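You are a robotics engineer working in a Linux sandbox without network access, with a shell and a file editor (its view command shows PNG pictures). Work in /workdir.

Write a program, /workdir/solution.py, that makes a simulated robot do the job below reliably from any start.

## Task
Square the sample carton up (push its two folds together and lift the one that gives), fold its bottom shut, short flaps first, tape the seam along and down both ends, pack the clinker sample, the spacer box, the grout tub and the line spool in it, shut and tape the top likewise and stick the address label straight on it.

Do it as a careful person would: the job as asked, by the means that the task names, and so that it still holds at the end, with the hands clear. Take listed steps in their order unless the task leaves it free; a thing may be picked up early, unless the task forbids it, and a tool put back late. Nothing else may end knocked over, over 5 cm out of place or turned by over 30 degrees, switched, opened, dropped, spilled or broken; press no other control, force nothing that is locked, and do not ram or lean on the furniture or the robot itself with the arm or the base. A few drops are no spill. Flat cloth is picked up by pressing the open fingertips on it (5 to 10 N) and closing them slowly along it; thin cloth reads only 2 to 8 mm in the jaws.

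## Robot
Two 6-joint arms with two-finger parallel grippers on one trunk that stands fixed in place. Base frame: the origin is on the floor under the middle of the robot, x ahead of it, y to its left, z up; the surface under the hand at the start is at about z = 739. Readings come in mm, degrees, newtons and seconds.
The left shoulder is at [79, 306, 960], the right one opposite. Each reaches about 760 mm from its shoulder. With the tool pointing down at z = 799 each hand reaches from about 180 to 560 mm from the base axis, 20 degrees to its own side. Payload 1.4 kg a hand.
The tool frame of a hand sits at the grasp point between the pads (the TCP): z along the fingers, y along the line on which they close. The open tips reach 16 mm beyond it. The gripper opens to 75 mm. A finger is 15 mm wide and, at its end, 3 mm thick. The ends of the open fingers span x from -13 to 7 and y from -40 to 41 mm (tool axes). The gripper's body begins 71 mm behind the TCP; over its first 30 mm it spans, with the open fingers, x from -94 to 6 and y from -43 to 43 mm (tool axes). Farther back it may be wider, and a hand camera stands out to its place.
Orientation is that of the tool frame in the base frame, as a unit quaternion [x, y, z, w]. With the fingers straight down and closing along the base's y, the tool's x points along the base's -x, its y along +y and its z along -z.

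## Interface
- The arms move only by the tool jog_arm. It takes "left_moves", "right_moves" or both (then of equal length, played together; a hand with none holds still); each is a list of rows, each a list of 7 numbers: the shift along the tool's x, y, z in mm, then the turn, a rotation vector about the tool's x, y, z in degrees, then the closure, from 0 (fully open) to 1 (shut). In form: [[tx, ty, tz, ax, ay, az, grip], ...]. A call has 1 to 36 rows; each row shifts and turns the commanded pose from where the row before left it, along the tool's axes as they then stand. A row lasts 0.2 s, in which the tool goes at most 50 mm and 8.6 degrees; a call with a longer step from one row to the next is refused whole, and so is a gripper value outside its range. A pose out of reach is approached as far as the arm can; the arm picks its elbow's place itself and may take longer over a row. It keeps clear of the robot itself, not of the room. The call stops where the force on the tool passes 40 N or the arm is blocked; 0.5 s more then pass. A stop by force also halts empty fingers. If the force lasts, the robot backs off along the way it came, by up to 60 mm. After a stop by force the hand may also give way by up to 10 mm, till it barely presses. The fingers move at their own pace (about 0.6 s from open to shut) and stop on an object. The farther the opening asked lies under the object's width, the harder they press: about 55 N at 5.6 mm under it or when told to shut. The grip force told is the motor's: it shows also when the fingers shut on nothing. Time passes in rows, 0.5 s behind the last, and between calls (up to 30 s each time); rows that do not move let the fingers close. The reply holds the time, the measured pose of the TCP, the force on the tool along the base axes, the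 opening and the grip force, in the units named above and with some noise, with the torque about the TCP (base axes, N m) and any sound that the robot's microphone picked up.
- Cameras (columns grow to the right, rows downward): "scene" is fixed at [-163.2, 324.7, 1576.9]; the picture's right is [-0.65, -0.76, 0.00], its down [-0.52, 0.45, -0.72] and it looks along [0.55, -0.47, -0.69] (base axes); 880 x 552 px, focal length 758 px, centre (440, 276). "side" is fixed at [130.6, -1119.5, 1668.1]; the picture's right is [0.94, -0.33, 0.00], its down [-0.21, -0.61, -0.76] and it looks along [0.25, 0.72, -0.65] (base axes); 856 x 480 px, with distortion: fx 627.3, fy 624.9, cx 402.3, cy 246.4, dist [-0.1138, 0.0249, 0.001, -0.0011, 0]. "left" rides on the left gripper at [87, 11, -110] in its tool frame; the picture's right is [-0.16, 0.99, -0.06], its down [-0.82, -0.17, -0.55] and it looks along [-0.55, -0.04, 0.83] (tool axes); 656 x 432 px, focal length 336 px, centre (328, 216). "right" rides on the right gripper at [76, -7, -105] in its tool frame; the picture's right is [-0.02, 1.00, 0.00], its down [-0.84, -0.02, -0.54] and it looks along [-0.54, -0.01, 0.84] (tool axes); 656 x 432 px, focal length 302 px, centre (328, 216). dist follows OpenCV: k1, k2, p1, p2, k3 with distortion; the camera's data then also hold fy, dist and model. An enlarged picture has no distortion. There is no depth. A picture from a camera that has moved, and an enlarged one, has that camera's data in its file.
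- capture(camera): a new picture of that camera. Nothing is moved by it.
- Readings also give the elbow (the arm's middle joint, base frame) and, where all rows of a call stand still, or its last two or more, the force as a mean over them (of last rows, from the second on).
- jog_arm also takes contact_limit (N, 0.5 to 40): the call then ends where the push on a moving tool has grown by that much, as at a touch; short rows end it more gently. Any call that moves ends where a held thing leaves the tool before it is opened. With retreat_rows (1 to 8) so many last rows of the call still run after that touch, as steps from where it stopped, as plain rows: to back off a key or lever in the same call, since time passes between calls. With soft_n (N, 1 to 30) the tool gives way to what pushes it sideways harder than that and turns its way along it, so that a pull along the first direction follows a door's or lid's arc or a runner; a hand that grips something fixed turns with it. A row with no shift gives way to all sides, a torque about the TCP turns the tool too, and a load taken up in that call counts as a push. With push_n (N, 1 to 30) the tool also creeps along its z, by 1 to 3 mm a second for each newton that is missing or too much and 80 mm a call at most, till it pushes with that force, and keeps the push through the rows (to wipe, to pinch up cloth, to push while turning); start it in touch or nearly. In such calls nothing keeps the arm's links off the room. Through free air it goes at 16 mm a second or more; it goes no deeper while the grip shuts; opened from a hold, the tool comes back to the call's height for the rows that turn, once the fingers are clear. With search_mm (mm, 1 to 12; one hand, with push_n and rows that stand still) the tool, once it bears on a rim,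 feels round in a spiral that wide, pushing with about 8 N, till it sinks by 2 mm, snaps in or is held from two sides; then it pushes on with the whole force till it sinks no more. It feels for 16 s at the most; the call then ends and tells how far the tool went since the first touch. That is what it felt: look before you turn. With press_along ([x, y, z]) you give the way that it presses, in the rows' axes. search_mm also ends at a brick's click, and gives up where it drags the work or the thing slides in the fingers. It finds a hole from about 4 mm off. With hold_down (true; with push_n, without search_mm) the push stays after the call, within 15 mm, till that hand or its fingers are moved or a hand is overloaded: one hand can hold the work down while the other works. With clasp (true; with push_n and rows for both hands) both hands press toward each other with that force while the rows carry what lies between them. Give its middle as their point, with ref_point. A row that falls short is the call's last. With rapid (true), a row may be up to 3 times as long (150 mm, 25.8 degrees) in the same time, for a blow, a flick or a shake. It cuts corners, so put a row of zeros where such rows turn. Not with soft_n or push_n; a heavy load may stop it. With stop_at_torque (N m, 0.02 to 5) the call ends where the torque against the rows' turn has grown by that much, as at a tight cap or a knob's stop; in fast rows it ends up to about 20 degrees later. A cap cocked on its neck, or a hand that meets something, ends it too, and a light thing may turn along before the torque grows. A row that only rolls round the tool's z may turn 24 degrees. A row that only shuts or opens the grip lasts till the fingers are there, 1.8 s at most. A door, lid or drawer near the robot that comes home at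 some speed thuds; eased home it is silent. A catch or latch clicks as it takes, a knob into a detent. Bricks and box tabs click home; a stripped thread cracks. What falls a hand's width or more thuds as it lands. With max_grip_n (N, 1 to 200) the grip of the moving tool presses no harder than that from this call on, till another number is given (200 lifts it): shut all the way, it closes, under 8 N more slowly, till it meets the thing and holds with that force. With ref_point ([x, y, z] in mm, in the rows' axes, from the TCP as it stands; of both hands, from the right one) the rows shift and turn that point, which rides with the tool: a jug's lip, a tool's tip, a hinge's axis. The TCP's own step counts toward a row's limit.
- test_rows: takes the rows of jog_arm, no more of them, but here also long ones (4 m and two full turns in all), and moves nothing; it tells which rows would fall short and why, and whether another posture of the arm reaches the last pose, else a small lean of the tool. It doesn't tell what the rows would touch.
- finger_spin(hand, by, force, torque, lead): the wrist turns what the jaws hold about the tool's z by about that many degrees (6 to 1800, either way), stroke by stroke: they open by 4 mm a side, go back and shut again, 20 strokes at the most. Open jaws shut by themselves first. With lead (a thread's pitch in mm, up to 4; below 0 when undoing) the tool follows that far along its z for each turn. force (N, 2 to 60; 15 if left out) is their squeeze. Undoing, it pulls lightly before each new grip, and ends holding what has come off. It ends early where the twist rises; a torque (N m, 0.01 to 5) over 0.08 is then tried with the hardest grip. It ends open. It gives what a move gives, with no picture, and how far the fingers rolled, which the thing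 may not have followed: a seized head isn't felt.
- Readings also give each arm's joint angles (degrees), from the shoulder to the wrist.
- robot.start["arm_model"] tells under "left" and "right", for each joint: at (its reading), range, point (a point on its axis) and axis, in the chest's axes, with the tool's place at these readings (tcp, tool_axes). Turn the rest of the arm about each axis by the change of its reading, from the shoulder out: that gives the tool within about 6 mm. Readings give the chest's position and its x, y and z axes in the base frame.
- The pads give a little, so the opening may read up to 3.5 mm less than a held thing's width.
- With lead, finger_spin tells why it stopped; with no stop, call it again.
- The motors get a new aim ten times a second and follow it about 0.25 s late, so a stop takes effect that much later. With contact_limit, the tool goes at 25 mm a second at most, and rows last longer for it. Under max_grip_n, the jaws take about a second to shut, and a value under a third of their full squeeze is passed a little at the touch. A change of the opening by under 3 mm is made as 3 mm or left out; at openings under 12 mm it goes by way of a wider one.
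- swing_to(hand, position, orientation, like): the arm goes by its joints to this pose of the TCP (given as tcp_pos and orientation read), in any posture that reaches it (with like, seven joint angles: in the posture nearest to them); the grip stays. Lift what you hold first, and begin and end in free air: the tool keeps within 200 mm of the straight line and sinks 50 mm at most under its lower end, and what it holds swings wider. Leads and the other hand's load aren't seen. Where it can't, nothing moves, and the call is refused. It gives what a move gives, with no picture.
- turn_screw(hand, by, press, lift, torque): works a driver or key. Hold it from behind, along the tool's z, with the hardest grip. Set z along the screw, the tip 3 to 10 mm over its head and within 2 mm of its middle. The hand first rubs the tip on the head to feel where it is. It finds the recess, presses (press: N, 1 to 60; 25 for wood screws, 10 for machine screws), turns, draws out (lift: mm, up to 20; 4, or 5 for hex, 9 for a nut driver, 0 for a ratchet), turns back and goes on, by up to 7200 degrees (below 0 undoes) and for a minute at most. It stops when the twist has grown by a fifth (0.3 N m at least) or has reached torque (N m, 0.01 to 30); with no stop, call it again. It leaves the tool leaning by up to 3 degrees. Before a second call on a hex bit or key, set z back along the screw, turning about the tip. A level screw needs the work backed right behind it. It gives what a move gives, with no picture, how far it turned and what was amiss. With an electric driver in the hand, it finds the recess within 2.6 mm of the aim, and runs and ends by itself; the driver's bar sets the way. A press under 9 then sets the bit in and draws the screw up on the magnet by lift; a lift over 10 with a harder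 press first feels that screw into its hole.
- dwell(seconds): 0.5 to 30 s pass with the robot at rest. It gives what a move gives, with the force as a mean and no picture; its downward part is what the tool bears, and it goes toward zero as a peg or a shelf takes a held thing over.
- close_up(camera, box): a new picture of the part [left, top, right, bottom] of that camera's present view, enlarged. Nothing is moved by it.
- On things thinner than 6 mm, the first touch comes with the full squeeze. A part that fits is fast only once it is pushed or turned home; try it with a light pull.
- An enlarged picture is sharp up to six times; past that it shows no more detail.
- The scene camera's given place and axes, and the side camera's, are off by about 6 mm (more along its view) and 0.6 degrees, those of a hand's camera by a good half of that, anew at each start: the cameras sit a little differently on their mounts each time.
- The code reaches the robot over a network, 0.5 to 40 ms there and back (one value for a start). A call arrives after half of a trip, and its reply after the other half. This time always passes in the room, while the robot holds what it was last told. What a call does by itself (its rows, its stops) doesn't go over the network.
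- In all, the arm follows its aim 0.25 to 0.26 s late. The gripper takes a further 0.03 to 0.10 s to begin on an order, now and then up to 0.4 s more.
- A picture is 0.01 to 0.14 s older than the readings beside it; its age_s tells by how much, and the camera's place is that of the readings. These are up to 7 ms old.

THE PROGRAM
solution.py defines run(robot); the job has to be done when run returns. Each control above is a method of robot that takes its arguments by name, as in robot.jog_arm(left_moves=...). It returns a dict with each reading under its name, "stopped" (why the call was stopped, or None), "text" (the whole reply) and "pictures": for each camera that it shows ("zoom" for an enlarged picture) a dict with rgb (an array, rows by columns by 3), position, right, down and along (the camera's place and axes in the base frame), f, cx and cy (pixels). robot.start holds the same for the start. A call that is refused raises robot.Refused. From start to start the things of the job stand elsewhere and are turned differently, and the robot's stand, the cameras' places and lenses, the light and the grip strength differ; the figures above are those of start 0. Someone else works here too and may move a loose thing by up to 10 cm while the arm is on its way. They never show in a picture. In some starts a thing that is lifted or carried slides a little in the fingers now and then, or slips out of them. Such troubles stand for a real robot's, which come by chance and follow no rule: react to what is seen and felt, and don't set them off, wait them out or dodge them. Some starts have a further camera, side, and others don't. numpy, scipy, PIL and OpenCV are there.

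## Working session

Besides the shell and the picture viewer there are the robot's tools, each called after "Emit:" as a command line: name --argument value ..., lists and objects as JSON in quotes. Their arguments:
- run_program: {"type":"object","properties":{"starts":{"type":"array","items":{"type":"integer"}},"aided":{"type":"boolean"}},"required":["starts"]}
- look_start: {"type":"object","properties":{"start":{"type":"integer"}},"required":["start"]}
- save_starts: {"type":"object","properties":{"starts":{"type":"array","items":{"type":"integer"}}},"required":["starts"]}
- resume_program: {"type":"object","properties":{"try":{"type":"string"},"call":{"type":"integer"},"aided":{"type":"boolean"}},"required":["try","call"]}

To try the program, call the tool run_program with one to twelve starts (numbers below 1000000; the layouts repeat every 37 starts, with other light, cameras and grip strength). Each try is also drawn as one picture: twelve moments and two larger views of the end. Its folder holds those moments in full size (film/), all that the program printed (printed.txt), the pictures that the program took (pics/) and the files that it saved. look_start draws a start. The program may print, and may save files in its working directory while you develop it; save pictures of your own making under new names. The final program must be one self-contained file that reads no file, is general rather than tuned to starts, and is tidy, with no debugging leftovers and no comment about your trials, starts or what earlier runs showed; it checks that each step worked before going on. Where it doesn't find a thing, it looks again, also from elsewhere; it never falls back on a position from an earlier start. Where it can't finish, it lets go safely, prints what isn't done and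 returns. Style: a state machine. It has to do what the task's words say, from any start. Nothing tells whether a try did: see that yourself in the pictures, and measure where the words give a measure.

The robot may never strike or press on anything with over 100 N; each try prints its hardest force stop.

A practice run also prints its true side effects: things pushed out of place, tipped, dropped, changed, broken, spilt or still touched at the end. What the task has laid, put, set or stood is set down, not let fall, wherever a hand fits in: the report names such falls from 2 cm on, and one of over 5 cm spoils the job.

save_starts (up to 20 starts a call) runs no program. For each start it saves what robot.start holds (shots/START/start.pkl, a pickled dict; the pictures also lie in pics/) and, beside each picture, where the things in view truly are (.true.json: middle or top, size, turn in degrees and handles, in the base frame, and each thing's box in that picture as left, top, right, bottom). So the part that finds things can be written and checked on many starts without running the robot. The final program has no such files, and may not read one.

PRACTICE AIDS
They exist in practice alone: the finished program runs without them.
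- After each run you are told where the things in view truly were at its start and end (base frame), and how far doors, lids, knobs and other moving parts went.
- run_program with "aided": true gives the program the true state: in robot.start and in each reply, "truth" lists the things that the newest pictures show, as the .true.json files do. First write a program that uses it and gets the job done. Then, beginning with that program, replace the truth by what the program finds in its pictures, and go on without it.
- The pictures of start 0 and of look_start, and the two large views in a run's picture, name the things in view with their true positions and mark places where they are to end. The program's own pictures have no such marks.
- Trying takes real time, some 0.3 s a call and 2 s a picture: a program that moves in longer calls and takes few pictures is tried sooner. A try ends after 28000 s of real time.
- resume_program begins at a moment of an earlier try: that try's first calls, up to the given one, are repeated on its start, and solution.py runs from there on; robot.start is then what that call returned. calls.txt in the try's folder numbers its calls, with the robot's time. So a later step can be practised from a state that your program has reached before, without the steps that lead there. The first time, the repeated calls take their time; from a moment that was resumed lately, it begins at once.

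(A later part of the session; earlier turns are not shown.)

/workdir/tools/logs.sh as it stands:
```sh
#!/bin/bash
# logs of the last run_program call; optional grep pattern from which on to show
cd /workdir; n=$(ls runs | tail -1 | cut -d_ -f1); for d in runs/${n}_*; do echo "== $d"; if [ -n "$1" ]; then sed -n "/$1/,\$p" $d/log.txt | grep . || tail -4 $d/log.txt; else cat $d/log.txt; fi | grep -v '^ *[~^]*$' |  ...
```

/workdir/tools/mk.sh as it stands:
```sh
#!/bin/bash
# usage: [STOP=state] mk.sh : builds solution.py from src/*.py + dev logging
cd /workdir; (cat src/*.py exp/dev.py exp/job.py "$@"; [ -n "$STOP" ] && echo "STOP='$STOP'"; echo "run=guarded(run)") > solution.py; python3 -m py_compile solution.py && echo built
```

```bash
cd /workdir && tools/logs.sh TAPE
```

```text
== runs/075_start13
434 TAPE
  439 find tape gun (427 -551 20) q0.61 err (1 3 0)
  465 track (471 -214 29) W91 (90 90 90 91) q0.48 | true d(-2 -1 1)(0 0 0) W91 F 90 90 90 90
  slip tape gun (-1 1 2 0 0 0) q0.53 true centre (-35 -8 32)(-128 -27 33)
  478 stick d(-2 -1 1)(0 0 0) W91 F 90 90 90 90 L(0 62 49)f(0 2 21)w48.6 roller(2 -122 -1) lean -30 f(1 -7 -4) 
  483 begun (0 0)  L(0 62 49)f(1 1 19)w48.6 roller(1 -20 64) lean 0 f(0 -1 2) rip, rip, riprip, rip
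  508 edge lag -4 0.5 d(-1 -1 1)(0 0 -1) W91 F 90 90 90 90 L(73 78 51)f(0 1 19) roller(-2 130 57) lean 58 f(-1 -1 -5) riprip, rip, rip, riprip, rip
  511 end lag 1 0.1  L(74 78 51)f(0 1 19) roller(-6 120 -22) lean 60 f(0 2 -4) rip
  514 cut  L(74 78 51)f(0 -1 19) roller(-5 122 -21) lean 42 f(1 5 -3) 
  517 cut  L(74 78 51)f(0 0 19) roller(-2 126 -14) lean 35 f(0 5 -4) 
  520 cut  L(74 78 51)f(0 -1 18) roller(-1 126 -8) lean 34 f(0 5 -2) 
  523 cut  L(74 78 51)f(0 0 19) roller(0 125 -3) lean 32 f(0 4 -3) snap
  561 track (470 -215 29) W91 (90 90 90 91) q0.47 | true d(-1 0 1)(0 0 -1) W91 F 90 90 90 90
561 TIP_OVER
  578 clasp d(0 -2 2)(0 0 -1) W91 F 90 90 90 90 L(-82 77 46)f(0 6 0)w75.0 R(-83 -77 33)f(1 -7 -1)w75.0 
  581 roll d(8 -2 -47)(-1 90 1) W91 F 90 90 90 90 L(-88 77 26)f(-1 3 1)w75.0 R(-84 -77 22)f(-2 -7 2)w75.0 
  584 leave d(7 -1 -47)(-1 90 1) W91 F 90 90 90 90 L(-122 104 10)f(1 0 0)w75.0 R(-117 -102 -5)f(0 0 0)w75.0 
  594 track (478 -216 31) W91 (-2 3 1 2) q0.47 | true d(-1 2 -1)(0 0 0) W91 F 0 0 1 1
594 STAND
  607 light d(-1 3 -3)(1 0 0) W91 F 0 0 1 -10 R(89 -36 94)f(1 0 0)w6.0 
  627 track (469 -221 27) W91 (-1 -1 2 0) q0.52 | true d(1 0 -2)(0 0 1) W91 F 0 0 1 1
627 PACK
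  636 find grout tub (471 181 0) q0.52 err (0 0 0)
  put grout tub m6 (-12 -74 -30) yaw 30
  675 track (466 -223 27) W91 (-1 -1 2 0) q0.52 | true d(0 0 -2)(0 0 0) W91 F 0 0 1 1
675 PACK
  688 find line spool (348 213 0) q0.65 err (0 1 0)
  put line spool m6 (37 72 -28) yaw 46
  731 track (466 -223 27) W91 (-1 -1 2 0) q0.49 | true d(0 0 -2)(0 0 0) W91 F 0 0 1 1
731 PACK
  744 find clinker sample (396 34 93) q0.58 err (1 -1 1)
  put clinker sample m1 (-30 29 -36) yaw 0
  787 track (463 -225 28) W91 (-1 -1 2 0) q0.49 | true d(0 0 -2)(0 0 0) W91 F 0 0 0 1
787 PACK
  800 find spacer box (556 10 3) q0.61 err (2 2 0)
  831 find spacer box (343 19 -1) q0.57 err (1 0 0)
833 PACK
  846 find spacer box (342 18 0) q0.59 err (1 -1 0)
  put spacer box m0 (42 -6 -30) yaw 0
  885 track (463 -224 27) W91 (-1 -1 2 0) q0.48 | true d(-1 0 -2)(0 0 1) W91 F 0 0 0 1
885 PACK
885 FOLD_SHORT
  912 pressed d(4 -1 -3)(0 0 1) W91 F ? 122 0 1 R(-29 -39 17)f(0 0 3)w34.2 
  924 track (468 -223 28) W90 (-2 72 1 0) q0.51 | true d(0 1 -2)(0 0 0) W91 F 0 68 0 1
924 FOLD_SHORT
  951 pressed d(0 0 -2)(0 0 1) W91 F 122 68 0 1 R(-29 40 19)f(0 0 3)w34.0 
  963 track (468 -223 29) W90 (71 71 1 0) q0.50 | true d(0 0 -2)(0 0 0) W91 F 68 68 0 1
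963 FOLD_SHORT
963 FOLD_LONG
  978 iron d(-2 0 -2)(0 0 0) W91 F 104 96 0 -1 L(85 77 101)f(0 -1 0)w2.4 R(-5 65 37)f(1 -1 4) 
  981 begun d(-2 0 -2)(0 0 1) W91 F 104 96 0 31 L(55 77 91)f(1 -3 4)w2.4 R(-5 64 37)f(0 0 4) 
  988 back d(-3 1 -2)(0 0 0) W91 F 89 89 0 75 L(33 75 62)f(0 -1 3)w2.6 R(24 -68 69)f(1 -1 5) 
  1007 front d(-3 1 -2)(0 0 0) W91 F 90 90 76 90 L(-29 76 61)f(0 4 5)w2.6 R(21 -68 50)f(2 -2 14) 
  1016 both d(-3 1 -2)(0 0 0) W91 F 90 90 77 87 L(-29 76 60)f(-1 1 3)w2.8 R(1 -72 66)f(0 3 9)w45.0 
  1023 shut d(-2 1 -2)(0 0 0) W91 F 90 90 90 88 L(-9 132 72)f(0 0 -1)w12.6 R(1 -71 50)f(3 -2 19)w44.8 
  1027 track (465 -222 29) W90 (90 90 90 90) q0.49 | true d(0 -1 -2)(0 0 0) W91 F 90 90 90 88
  1047 track (464 -223 29) W90 (90 90 92 91) q0.42 | true d(1 0 -2)(0 0 0) W91 F 90 90 90 90
1047 TAPE
  1056 find tape gun (431 -552 20) q0.62 err (1 3 -1)
  1082 track (467 -219 29) W90 (90 90 92 91) q0.40 | true d(-4 -2 -2)(0 0 0) W91 F 90 90 90 90
  slip tape gun (-2 1 3 0 0 0) q0.52 true centre (-34 -9 32)(-128 -27 32)
  1095 stick d(-4 -2 -2)(0 0 0) W91 F 90 90 90 90 L(-3 67 50)f(0 3 23)w48.6 roller(4 -122 2) lean -30 f(0 -7 -4) rip
  1100 begun (1 0)  L(-3 67 50)f(-1 1 21)w48.6 roller(3 -19 63) lean 0 f(0 0 0) rip, riprip, rip
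  1125 edge lag -9 0.9  L(74 79 51)f(-1 1 21) roller(5 136 57) lean 57 f(0 -1 -5) rip, rip, rip, rip, riprip
  1128 end lag -1 0.1  L(74 79 51)f(0 0 19) roller(-2 121 -20) lean 60 f(0 3 -3) rip, snap, rip
  1162 track (467 -219 29) W90 (90 90 92 91) q0.23 | true d(130 119 -2)(0 0 7) W91 F 90 90 90 90
  TROUBLE the carton is not as expected
  1164 trouble d(130 119 -2)(0 0 7) W91 F 90 90 90 90 snap
tape>inspect>follow
== runs/075_start23
  386 track (491 -193 31) W88 (90 90 90 90) q0.22 | true d(-35 18 1)(0 0 -27) W88 F 90 90 40 90
  TROUBLE the carton is not as expected
  388 trouble  L(-33 116 75)f(0 0 0)w11.9 R(64 -63 55)f(0 0 24)w44.5 
fold_long>follow
```

```bash
cd /workdir && wc -l src/*.py exp/dev.py exp/job.py && cat src/k_job.py
```

```text
   131 src/a_base.py
   204 src/b_arm.py
    63 src/c_view.py
   262 src/d_rig.py
   135 src/e_calib.py
   156 src/f_find.py
    96 src/g_things.py
   148 src/h_poses.py
   160 src/i_scene.py
   162 src/j_porter.py
   127 src/j_squaring.py
   433 src/k_job.py
    49 exp/dev.py
   118 exp/job.py
  2244 total


# ---------------------------------------------------------------- the job

WORK_PLACES = ((490, -195, 31), (470, -225, 28), (445, -250, 25), (500, -150, 33), (520, -185, 32), (425, -270, 23))
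HAND_OVER = vec(340, 20)
SLOTS = {"grout tub": (-8, -75), "line spool": (38, 70), "clinker sample": (-26, 25), "spacer box": (40, -7)}


def swept(frame, xs, ys):
    """Balls that cover a rectangle on the bench."""
    x, y = (np.linspace(low + 20, high - 20, int(high - low) // 30) for low, high in (xs, ys))
    return carried(frame, np.array([(*point, 20, 20) for point in itertools.product(x, y)]))


def work_space(place):
    """The part of the bench that the carton and the hands need at a work place."""
    return np.vstack([swept(placed(*place), (-115, 120), (-150, 150)), swept(placed(*place), (-85, 0), (-230, -150)),
                      swept(placed(*place), (-40, 40), (140, 200))])


class Job:
    """The state machine: each state is a method that does and checks one step and returns the next state."""

    def __init__(self, robot):
        self.rig = Rig(robot)
        self.left, self.right = self.rig.hands
        self.scene = Scene(self.rig)
        self.porter = Porter(self.rig, self.scene)
        self.work_place = self.gun_home = self.squaring = self.fork = self.gun = None
        self.packed, self.relayed, self.pushes = [], [], 0

    def run(self):
        state, visits = self.survey, collections.Counter()
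        while state:
            visits[state] += 1
            if visits[state] > 12:
                raise Trouble("no progress")
            state = state()

    # ---- shared moves

    def watch(self, hand):
        """Stand by, looking at the carton."""
        hand.travel(self.scene.viewpoint(hand, self.scene.carton.frame[:3, 3], *((420, 50) if hand is self.right else (540, 0))), 75)

    def inspect(self, **doubts):
        for hand in self.rig.hands:
            self.watch(hand)
        self.right.move(self.right.aim)
        return self.follow(**doubts)

    def follow(self, **doubts):
        if not self.scene.track(**doubts):
            raise Trouble("the carton is not as expected")
        return self.scene.carton

    def find_flat_carton(self):
        for hand in self.rig.hands:
            self.watch(hand)
        return self.scene.locate(CARTON, self.right)

    def park(self, name, keep_out):
        """Bring an item to the free place nearest to where both hands reach."""
        spots = sorted(itertools.product(range(240, 600, 15), range(-160, 440, 15)), key=lambda spot: norm(spot - HAND_OVER))
        places = ((*spot, yaw) for spot in spots for yaw in KINDS[name].yaws[::3])
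        goals = list(itertools.islice(self.porter.free_places(name, places, keep_out), 0, 24, 3))
        if not goals:
            raise Trouble(f"there is no room to set the {name} aside")
        hand = self.porter.bring(name, self.rig.hands, Site(goals))
        self.scene.locate(name, hand)
        hand.travel(REST[hand.side])

    def shift_gun(self, places):
        goals = list(itertools.islice(places, 30))
        if not goals:
            raise Trouble("there is no room for the tape gun")
        self.scene.locate(GUN, self.porter.bring(GUN, [self.right], Site(goals)))

    # ---- states

    def survey(self):
        views = self.scene.survey()
        for name in KINDS:
            self.scene.find(name, views)
        self.gun_home = self.scene.places[GUN]

        def merit(place):
            space = work_space(place)
            footing = apply(inverse(self.scene.edge) @ placed(*place), (-84, END, 0))[0]
            crowd = sum(block_clearance(space, self.rig.things[name]) < 0 for name in (*LOADS, GUN))
            return min(footing, block_clearance(space, self.rig.things[FEEDER]), 25) - 3 * crowd

        self.work_place = max(WORK_PLACES, key=merit)
        return self.clear

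    def in_the_way(self, space):
        return [name for name in (*LOADS, GUN) if name in self.rig.things and block_clearance(space, self.rig.things[name]) < 5]

    def plan_squaring(self):
        """The plan for the nearest place at which the carton can be opened with the fewest things set aside."""
        here, going = self.scene.carton.place, self.in_the_way(work_space(self.work_place))
        loose = [block for name in (*LOADS, GUN) if name not in going for block in self.rig.things[name]]
        places = sorted(itertools.product(range(425, 540, 20), range(-320, -40, 20), (here[2], *range(-20, 31, 10))),
                        key=lambda place: norm((place - here) * (1, 1, 2)))

        def plans():
            for place in [here] * int(here[0] > 405) + places:
                footing = apply(inverse(self.scene.edge) @ placed(*place), [(-50, 110, 0), (-50, -270, 0)])[:, 0].min()
                plan = Squaring(self.rig, place, loose) if footing > (0 if place is here else 12) else None
                if plan and plan.margin > 2 and (place is here or plan.allows_drawing(here)):
                    yield plan

        return choose(itertools.islice(plans(), 15), lambda plan: -len(set(self.in_the_way(plan.space)) - set(going)),
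                      "square the carton up", enough=0)

    def clear(self):
        """Set aside what lies where the hands or the carton have to go."""
        self.squaring = self.plan_squaring()
        keep_out = np.vstack([work_space(self.work_place), self.squaring.space])
        crowd = sorted(self.in_the_way(keep_out), key=lambda name: -self.scene.places[name][1])
        if not crowd:
            return self.square if self.squaring.place is self.scene.carton.place else self.draw
        if crowd[0] == GUN:
            shifts = itertools.product(range(-150, 61, 15), range(-150, 1, 15), range(-30, 31, 15))
            self.shift_gun(self.porter.free_places(GUN, self.scene.places[GUN] + sorted(shifts, key=norm), keep_out))
        else:
            self.park(crowd[0], keep_out)
        return self.clear

    def draw(self):
        """Draw the flat carton to the place where it is to be opened."""
        goal, legs = self.squaring.place, self.squaring.drawing(self.scene.carton.place)
        if not legs:
            raise Trouble("there is no room to draw the carton")
        for hand, way in legs.items():
            hand.travel(way["reach"][0], 0)
            hand.move(*way["reach"][1:], step=10)
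        self.rig.move({hand: way["draw"] for hand, way in legs.items()}, step=9, hold=2)
        probe(self, 'drawn %s %s' % tuple(I((h.tool - h.aim.tool)[:3, 3]) for h in legs))
        self.rig.move({hand: way["leave"] for hand, way in legs.items()}, step=10)
        self.scene.note(CARTON, goal)
        self.find_flat_carton()
        print('  goal', I(goal))
        return self.clear

    def square(self):
        """Push the two folds together, lift the one that gives and lead it so far over that it springs back square."""
        plan, misses = self.squaring, []
        for hand in self.rig.hands:
            above, near, on_bench = plan.legs(hand)["reach"]
            hand.travel(above, 0)
            hand.move(near, step=15)
            hand.settle()
            hand.move(on_bench.tool, on_bench, step=5, hold=2)
            misses.append((hand.tool - on_bench.tool)[:3, 3] @ plan.folds[:3, :3])
        higher, harder = PUSHES[self.pushes % len(PUSHES)]
        self.pushes += 1
        left, right = (plan.legs(hand, (misses[0][0], 0, miss[2] + higher * (hand is self.right)), harder)
                       for hand, miss in zip(self.rig.hands, misses))
        for hand, legs in ((self.left, left), (self.right, right)):
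            hand.move(*legs["aim"], step=5)
            hand.settle()
        for stop, push in zip(left["open"], right["open"]):
            self.rig.move({self.left: [stop], self.right: [push]}, step=6)
        excess = norm(apply(self.left.tool - self.right.tool, TIP)) - norm(apply(stop.tool - push.tool, TIP))
        probe(self, 'span %.1f' % excess)
        if excess > 5:
            self.rig.move({self.left: left["undo"], self.right: right["undo"]}, step=8)
            self.find_flat_carton()
            return self.clear
        self.rig.move({self.left: left["rise"], self.right: right["rise"]}, step=9)
        self.scene.note_carton(plan.carton(90))
        self.left.move(*left["leave"], step=10)
        self.left.travel(REST["left"])
        self.right.move(*right["over"], step=9, hold=20)
        probe(self, 'over')
        self.right.move(*right["leave"], step=9)
        if self.inspect(shift=10, turn=3, corner=8).corner < 70:
            raise Trouble("the carton did not open")
        return self.stand

    def stand(self):
        """Pinch the upper flap of the lying carton and roll the carton upright at the work place."""
        carton = self.scene.carton
        upright = Carton(*self.work_place, False, carton.sealed, carton.corner)
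        options = {self.right: ((20, 30, 40, 50), (0, 8, 16, 24), (0, 20, -20, 35, -35), (0, 40, -30), (0, 180)),
                   self.left: ((20, 30, 40), (0,), (45, 55), (55,), (0,))}
        ways = ((hand, raising(carton, upright, y, aside, roll, droop, lean))
                for hand in options for droop, lean, aside, y, roll in itertools.product(*options[hand]))

        def score(way):
            hand, path = way
            margin = hand.margin(path[:2], self.rig.obstacles("backdrop"), 75)
            return margin if margin < -3 else min(margin, hand.margin(path[2:], self.rig.obstacles("backdrop", CARTON), 50))

        hand, path = choose(ways, score, "stand the carton up", enough=10)
        hand.other.travel(REST[hand.other.side])
        hand.travel(path[0], 75)
        hand.move(path[1], step=10)
        hand.settle()
        hand.grip(0, 10, hold=5)
        probe(self, 'light')
        hand.move(*path[2:5], step=10)
        self.pinch(hand)
        hand.move(*path[5:-1], step=15, hold=2)
        hand.grip(50, hold=2)
        self.scene.note_carton(upright)
        hand.move(path[-1], step=12)
        self.inspect(shift=12, turn=5, corner=0 if carton.sealed else 10, flaps=4)
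        return self.pack if carton.sealed else self.ready_gun

    def pinch(self, hand):
        hand.grip(0, hold=3)
        if not 1.2 < hand.width < 6:
            raise Trouble(f"the {hand.side} hand did not get the flap")

    def gun_room(self, place):
        return self.porter.pick_up(self.right, GUN, WORKING_GRIP, place)[2]

    def ready_gun(self):
        """Turn the gun on the bench, if need be, so that the hand can take it the right way round."""
        here = self.scene.places[GUN]
        if self.gun_room(here) > 8:
            return self.fold_short
        shifts = itertools.product(range(-150, 61, 30), range(-150, 91, 30), range(0, 131, 10))
        places = self.porter.free_places(GUN, here + sorted(shifts, key=norm), work_space(self.work_place))
        self.shift_gun(place for place in places if self.gun_room(place) > 14 and self.gun_room(place - 6 * Z) > 14)
        return self.ready_gun

    def fold_short(self):
        """Fold a short flap that still stands, so far down that it stays low; the carton is drawn to its place by it."""
        hand, carton = self.right, self.scene.carton
        if carton.flaps[:2].min() > 58:
            return self.fold_long
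        k = int(carton.flaps[1] <= 58)
        placed_well = Carton(*self.work_place, False, carton.sealed, carton.corner, carton.flaps)
        ways = ([short_fold(hand, box, 1 - 2 * k, carton.flaps[k], pitch) for box in (carton.frame, placed_well.frame)]
                for pitch in (15, 20, 10, 30, 40))
        legs = hand.choose(({**there, "reach": here["reach"], "draw": there["reach"][1:]} for here, there in ways), "fold a short flap", 40)
        self.watch(self.left)
        hand.reach(legs["reach"], 50)
        self.pinch(hand)
        hand.move(*legs["draw"], step=10, turn=4)
        hand.move(*legs["fold"], step=8, turn=5)
        for (*_, hand.jaws), aim in zip(UNPINCHING, legs["open"]):
            hand.move(aim, step=12, turn=7)
        hand.move(*legs["press"], step=8, hold=10)
        probe(self, 'pressed')
        hand.move(*legs["leave"], step=12)
        self.scene.note_carton(placed_well)
        self.scene.expect({k: 70})
        self.inspect(shift=10, turn=4, corner=4, flaps=3, unknown=[k])
        return self.fold_short

    def fold_long(self):
        """Fold the long flaps, the hands taking turns at keeping down what is shut, till the left one holds all."""
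        left, right = self.rig.hands
        carton = self.scene.carton
        back, front = (left.choose((long_fold(left, carton.frame, way, carton.flaps[k], pitch) for pitch in (72, 78, 84, 90)),
                                   "fold a long flap", 40) for way, k in ((1, BACK), (-1, FRONT)))
        iron = right.choose((ironing(right, carton.frame, lean) for lean in (14, 20, 26, 32)), "keep the short flaps down")
        keep = right.choose((keeping(right, carton.frame, lean) for lean in (0, 4, 8, 12, 16, 24)), "keep the long flaps down", 45)
        left.reach(back["reach"], 40)
        self.pinch(left)
        right.travel(iron["reach"][0], 0)
        right.move(*iron["reach"][1:], step=12, hold=2)
        probe(self, 'iron')
        left.move(*back["begin"], step=8, turn=5, hold=2)
        probe(self, 'begun')
        right.move(*iron["leave"], step=20)
        left.move(*back["fold"], step=8, turn=5, hold=2)
        right.move(*keep["reach"], step=12)
        probe(self, 'back')
        left.grip(12)
        left.move(*back["leave"], step=12)
        right.move(*keep["back"], step=8)
        self.scene.expect({LEFT: 90, RIGHT: 90, BACK: 90})
        left.reach(front["reach"], 40)
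        self.pinch(left)
        left.move(*front["begin"], *front["fold"], step=8, turn=5, hold=2)
        probe(self, 'front')
        right.move(*keep["lift"], step=10)
        right.jaws = 45
        right.move(*keep["spread"], step=8, hold=1)
        right.settle()
        right.move(*keep["both"], step=8, hold=1)
        probe(self, 'both')
        left.grip(12)
        left.move(*front["leave"], step=12)
        right.move(*keep["shut"], step=8, hold=1)
        probe(self, 'shut')
        self.scene.expect({FRONT: 90})
        box = self.follow(shift=10, corner=2).frame
        self.fork = left.choose((forking(left, box, pitch) for pitch in (45, 52, 60)), "hold the long flaps", 49, right.body())
        left.reach(self.fork["reach"], 49)
        for aim in self.fork["press"]:
            left.move(aim, step=10)
        right.move(*keep["leave"], step=12)
        self.watch(right)
        if self.follow(unknown=(FRONT, BACK)).flaps.min() < 72:
            raise Trouble("the long flaps are not shut")
        return self.tape

    def tape(self):
        """Tape the seam from the right wall to the left one; halfway the left hand makes room and holds a corner."""
        left, right = self.rig.hands
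        self.gun = self.porter.approach(GUN, lambda: self.porter.plan(GUN, [right], Site([self.scene.places[GUN]]), [WORKING_GRIP]))
        self.porter.take(self.gun)
        right.travel(taping(right, self.scene.carton.frame, self.gun.grip)["reach"][0], step=25)
        right.settle()
        box = self.follow().frame
        grip = self.porter.true_grip(self.gun)
        roller, drag = apply(inverse(grip), ROLLER + 29 * Z), 0.4
        legs = taping(right, box, grip, drag)
        hold = left.choose((pressing(left, box, (68, y), pointing(yaw, pitch, roll), 19)
                            for y in (80, 100, 50) for pitch in (45, 55, 65) for yaw in (-140, -160, -120) for roll in (-90, -60, -120)),
                           "hold the carton for taping", 0, right.sweep(legs["end"] + legs["cut"] + legs["leave"]))
        right.move(*legs["reach"], step=15)
        right.settle()
        self.rig.heard = ""; LAST['h'] = 0
        right.move(*legs["stick"], step=8, hold=5)
        probe(self, 'stick')
        right.move(*legs["begin"], step=6, turn=4)
        probe(self, 'begun %s' % I(right.lag(roller, box[:3, 1])))
        left.move(*self.fork["leave"], step=12)
        left.reach(hold["reach"], 0)
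        for aim in hold["press"]:
            left.move(aim, step=10)
        right.move(*legs["along"], step=7, turn=4)
        for leg, way in (("edge", box[:3, 1]), ("end", -Z)):
            right.move(*legs[leg], step=7, turn=4, hold=1)
            for _ in range(3):
                distance, force = right.lag(roller, way)
                probe(self, '%s lag %.0f %.1f' % (leg, distance, force))
                if distance < 4:
                    break
                drag = min(drag + force, 8)
                legs = taping(right, box, grip, drag)
                right.move(legs[leg][-1], step=7, turn=4, hold=1)
        for aim in legs["cut"]:
            if "snap" not in self.rig.heard:
                right.move(aim, step=8, turn=3, hold=2)
                probe(self, 'cut')
        right.move(*legs["leave"], step=15)
        left.move(*hold["leave"], step=12)
        left.travel(REST["left"])
        self.porter.put(self.gun)
        self.inspect()
        if not self.scene.tape_shows():
            raise Trouble("the tape does not lie along the seam and down both ends")
        return self.label if self.scene.carton.sealed else self.tip_over

    def tip_over(self):
        """Clasp the carton by its end walls and roll it onto its back."""
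        carton, legs = self.scene.carton, {}
        leans = sorted(itertools.product((35, 50, 65, 80), (0, 10, 20, 30, 42)), key=lambda lean: lean[1] - lean[0])
        for hand in self.rig.hands:
            legs[hand] = hand.choose((tipping(hand, carton.frame, 34, *lean) for lean in leans), "tip the carton over", 75)
            hand.reach(legs[hand]["reach"], 75)
        for leg in ("clasp", "roll", "leave"):
            self.rig.move({hand: way[leg] for hand, way in legs.items()}, step=9, turn=6, hold=2)
            probe(self, leg)
        middle = apply(carton.frame, (4, 0, 0))
        self.scene.note_carton(Carton(*middle[:2], carton.place[2], True, True, carton.corner))
        self.inspect(shift=12, turn=5, flaps=3)
        return self.stand

    def pack(self):
        """Put the next item into its place in the carton, by way of the middle of the bench if it is out of reach."""
        name = next((name for name in SLOTS if name not in self.packed), None)
        if name is None:
            return self.fold_short
        carton = self.scene.carton
        slot = carton.frame[:3, :2] @ SLOTS[name]
        site = Site([carton.place + slot + 90 * Z], 8.0, (200 * Z - slot / 3, 120 * Z, 48 * Z), 2.0, 6.0)
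        if self.porter.plan(name, self.rig.hands[::-1], site).margin < -2:
            if name in self.relayed:
                raise Trouble(f"no hand can get the {name} into the carton")
            self.relayed.append(name)
            self.park(name, work_space(carton.place))
            return self.pack
        self.porter.bring(name, self.rig.hands[::-1], site)
        self.follow()
        self.packed.append(name)
        return self.pack

    def label(self):
        """Peel the label off the feeder, lay it along the seam and press it on."""
        left, right = self.rig.hands
        self.scene.look(left, vec(*self.scene.places[FEEDER][:2], 75), 280)
        self.scene.locate(FEEDER, left)
        blocks = self.rig.obstacles("backdrop", FEEDER)
        ways = ((peeling(left, self.scene.places[FEEDER], pitch, roll), roll) for pitch in (72, 80, 64, 56, 48) for roll in (-90, 90))
        peel, roll = choose(ways, lambda way: left.margin(whole(way[0]), blocks, 26), "take the label")
        left.reach(peel["reach"], 26)
        left.grip(0, hold=3)
        left.move(*peel["peel"], step=6)
        probe(self, 'peeled')
        box = self.follow().frame
        lay = left.choose((laying(left, box, pitch, roll) for pitch in (64, 58, 70)), "lay the label")
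        left.carry(string_of_balls(30 * Z, 110 * Z, 35, 3))
        left.travel(lay["reach"][0], step=20)
        left.carry()
        left.settle()
        left.move(*lay["lay"], step=6)
        left.settle()
        probe(self, 'laid', True)
        axes = choose((pointing(yaw, pitch, roll) for pitch in (20, 35) for yaw in (50, 0, 90) for roll in (50, 0, -50)),
                      lambda axes: right.margin(whole(pressing(right, box, (0, -20), axes, 12)), width=0, blocks=self.rig.obstacles("backdrop", CARTON)), "press the label")
        press = pressing(right, box, (0, -20), axes, 12)
        right.reach(press["reach"], 0)
        right.move(*press["press"], step=8)
        left.jaws = 15
        left.move(*lay["open"], hold=3)
        left.move(*lay["leave"], step=7)
        self.watch(left)
        right.move(*press["leave"], step=12)
        for y in range(-50, 51, 20):
            right.move(*whole(pressing(right, box, (0, y), axes, 6)), step=14)
        self.inspect()
        return self.tidy

    def tidy(self):
        """Put the gun back where it lay and take the hands away."""
        miss = self.scene.places[GUN] - self.gun_home
        if norm(miss[:2]) < 25 and abs(wrap(miss[2])) < 12:
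            for hand in self.rig.hands:
                hand.travel(REST[hand.side])
            return None
        shifts = itertools.product(range(-20, 21, 10), range(-20, 21, 10), (0, -8, 8))
        self.shift_gun(iter(self.gun_home + sorted(shifts, key=norm)))
        return self.tidy
```

```bash
cd /workdir && cat src/h_poses.py
```

```text
# ---------------------------------------------------------------- ways of the hands

TIP = vec(-3, 0, 16)
TOP, END = 54.5, 114.0


def touching(hand, point, axes, force=(0, 0, 0), spot=TIP):
    """The aim that puts a spot of the hand on a point and exerts a force there."""
    tool = pose(point - axes[:3, :3] @ spot, axes)
    return hand.pushing(tool, point, np.asarray(force, float)) if any(force) else as_aim(tool)


def on(hand, frame, point, axes, down=0.0, spot=TIP, along=0.0):
    """The same with the point and the axes given in a frame, pressing downward and along the frame's y."""
    return touching(hand, apply(frame, point), frame[:3, :3] @ axes, along * frame[:3, 1] - down * Z, spot)


def on_flap(box, across, y, aside, roll, droop=0, out=0):
    """The tool's pose on the back flap while that is in line with its wall."""
    return box @ pose(80 * across + vec(2, y, 110 + out), rot(droop * Y) @ pointing(-90, aside, roll))


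def raising(lying, upright, y, aside, roll, droop, lean):
    """The way of a hand that takes a lying carton by its upper flap, rolls it upright and leaves it.

    The fingers start drooping against the flap and end leaning outward; the flap bends to suit.
    """
    foot = vec(-84, 0, -upright.frame[2, 3])
    path = [on_flap(lying.frame, lying.across, y, aside, roll, droop, 50 - droop / 2)]
    for angle in range(0, 91, 10):
        frame = blend(lying.frame @ about(foot, 90 * Y), upright.frame, min(1, angle / 60)) @ about(foot, (angle - 90) * Y)
        tool = on_flap(frame, lying.across, y, aside, roll, max(0, droop - angle) + min(0, 90 - angle - lean))
        path.append(shifted(tool, 6 * (0 < angle < 90) * Z))
    return path + [on_flap(upright.frame, upright.across, y, aside, roll, -lean - 8, 52)]


def tipping(hand, box, height, first, last):
    """A hand's legs in rolling the carton over its far edge: the outer finger presses on an end wall, near its front."""
    def at(angle, force=0, out=0, back=0):
        lean, edge = max(first - angle, last), vec(84, 0, -130.5)
        slide = np.interp(angle, (0, 40, 70, 90), (0, 117 + 0.8 * height, 117 + 0.8 * height, 210))
        point = apply(about(edge, angle * Y), (-66, hand.way * (END + out), height)) - slide * X + back * rot(-lean * Y)[:, 2]
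        axes = rot(-lean * Y) @ pointing(-90 * hand.way, 27, -90 * hand.way)
        return touching(hand, apply(box, point), box[:3, :3] @ axes, force * (0.1 * Z - hand.way * box[:3, 1]),
                        TIP + 37.5 * hand.way * np.sign(axes[1, 1]) * Y)

    return {"reach": [at(0, 0, 25, 30), at(0, 0, 12)], "clasp": [at(0), at(0, 6)],
            "roll": [at(angle, 6) for angle in range(10, 91, 10)], "leave": [at(90), at(90, 0, 15), at(90, 0, 25, 45)]}


UNPINCHING = ((67, 46, 14), (74, 28, 22), (82, 10, 30), (90, 0, 34))  # the flap's angle, the hand's tilt, the jaws' width


def short_fold(hand, box, way, start, pitch):
    """The legs of folding a short flap (way: 1 left, -1 right): pinched at first, then pressed by the outer finger."""
    def at(angle, tilt, width=34, down=0, reach=60):
        point = apply(pose((0, 112 * way, 46.5), rot(angle * way * X)), (-25, 2 * way * (width > 0), reach))
        return on(hand, box, point, rot(tilt * way * X) @ pointing(0, pitch), down, TIP + way * width / 2 * Y)

    return {"reach": [at(start, start, 0, reach=110), at(start, start, 0)],
            "fold": [at(angle, angle, 0, 3) for angle in np.linspace(start, 60, 5)[1:]],
            "open": [at(*stage, 5) for stage in UNPINCHING],
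            "press": [at(100, 0, down=6), at(113, 0, down=6)],
            "leave": [at(90, 0), at(66, 0), at(30, 0, reach=115)]}


def long_fold(hand, box, way, start, pitch):
    """The legs of folding a long flap (way: 1 back, -1 front), pinched at its left corner."""
    def at(angle, down=0, out=0):
        axes = pointing(-90, pitch)
        return on(hand, box @ pose((80 * way, 0, 50.5), rot(-angle * way * Y)), vec(2 * way, 76, 53) - out * axes[:, 2], axes, down)

    angles = np.linspace(start, 76, 8)
    return {"reach": [at(start, 0, 62), at(start)], "begin": [at(angle, 4) for angle in angles[:4]],
            "fold": [at(angle, 5) for angle in angles[4:]], "leave": [at(76), at(76, 0, 64)]}


def ironing(hand, box, lean):
    """The legs of keeping both short flaps down with the fingers' slanted backs."""
    def at(y, height, down=0):
        axes = rot(-max(lean, lean - 11 + 0.16 * height - 0.17 * y) * Y) @ pointing(90, 33, 180)
        return on(hand, box, (-8, y, 50.5 + height), axes, down, vec(-53, 0, -22))

    return {"reach": [at(-50, 115), at(0, 25), at(0, -5, 5)], "leave": [at(0, 20), at(-50, 60), at(-90, 110)]}


def keeping(hand, box, lean):
    """The legs of keeping the long flaps down at their right ends: first the back one, then both with a finger on each."""
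    def at(x, height, down=0, along=0):
        axes = rot(-(lean + 0.3 * max(0, height - 20)) * Y) @ pointing(90, 15, 180)
        return on(hand, box, (x, -76, TOP + height), axes, down, TIP - 10 * X, along)

    return {"reach": [at(22, 45), at(22, 15), at(22, 15, 5)], "back": [at(22, 0, 12)], "lift": [at(22, 6), at(22, 42)],
            "spread": [at(0, 42)], "both": [at(0, 16), at(0, 14, 10), at(0, 14, 10, -2.5)], "shut": [at(0, 0, 18)], "leave": [at(0, 0), at(0, 42)]}


def forking(hand, box, pitch):
    """The legs of holding both long flaps shut from the left."""
    def at(y, height, down=0):
        return on(hand, box, (0, y, TOP + height), pointing(-90, pitch + (y - 60) / 4), down, TIP + 10 * X)

    return {"reach": [at(130, 45), at(60, 25)], "press": [at(60, 0, down) for down in (3, 11, 19)],
            "leave": [at(60, 0), at(66, 15), at(130, 45)]}


def pressing(hand, box, spot, axes, force):
    """The legs of pressing the shut fingers on a spot of the carton's top."""
    def at(height, down=0):
        return on(hand, box, (*spot, TOP + height), axes, down, TIP - np.clip(100 * axes[2], (-10, -3, 0), (10, 3, 0)))

    return {"reach": [at(30), at(8)], "press": [at(0, down) for down in np.linspace(0, force, 4)], "leave": [at(0), at(30)]}


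def taping(hand, box, grip, drag=0.0):
    """The legs of rolling the gun up the right wall, along the seam and down the left wall, and of tipping its blade in."""
    def at(y, z, facing, lean, force=0, off=0, pull=drag):
        normal, ahead = vec(0, sin(facing), cos(facing)), vec(0, cos(facing), -sin(facing))
        gun = box @ pose(vec(0, y, z) + (12 + off) * normal, rot(-lean * X) @ axes_zx(-X, -Z)) @ pose(-ROLLER)
        return hand.pushing(gun @ shifted(grip, -29 * Z), apply(gun, ROLLER), box[:3, :3] @ (pull * (force > 0) * ahead - force * normal))

    return {"reach": [at(-END, 45, -90, -28, off=50), at(-END, 0, -90, -30, off=12)],
            "stick": [at(-END, 0, -90, -30), at(-END, 0, -90, -30, 5.5, pull=0)],
            "begin": [at(-END, 30, -90, -30, 5), *(at(-END, TOP, facing, 6 + 0.4 * facing, 2) for facing in (-90, -60, -30, 0)),
                      at(-100, TOP, 0, 6, 6), at(-20, TOP, 0, 0, 6)],
            "along": [at(60, TOP, 0, 40, 6), at(100, TOP, 0, 59, 5)],
            "edge": [at(END + 11, TOP, 0, 59, 1.5)],
            "end": [at(END, 45, 90, 59, 1), at(END, 30, 90, 59, 4), at(END, -22, 90, 59, 4)],
            "cut": [at(END, z, 90, lean, 4, (42 - lean) / 2, 1.5) for z, lean in ((-20, 40), (-16, 34), (-12, 32), (-7, 30), (0, 28), (8, 26))],
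            "leave": [at(END, -8, 90, 40, off=30), at(END, 110, 90, 30, off=30), at(-60, TOP, 0, 0, off=50)]}


def peeling(hand, place, pitch, roll):
    """The legs of taking the label by its free end and peeling it off the feeder."""
    def at(x, z):
        return on(hand, placed(*place, 75), (x, 0, z), pointing(0, pitch, roll))

    return {"reach": [at(-95, 22), at(-70, 8), at(-44, 0)], "peel": [at(-42, 15), at(-35, 40), at(-20, 70), at(-10, 100), at(-10, 140)]}


def laying(hand, box, pitch, roll):
    """The legs of laying the label along the seam, far end first, and of drawing the fingers out from under it."""
    def at(y, height):
        return on(hand, box, (0, y, TOP + height), pointing(-90, pitch, roll))

    return {"reach": [at(44, 100)], "lay": [at(44 - height ** 2 / 220, height) for height in (55, 40, 25, 12, 5)],
            "open": [at(44, 9)], "leave": [at(100, 9), at(150, 45)]}
```

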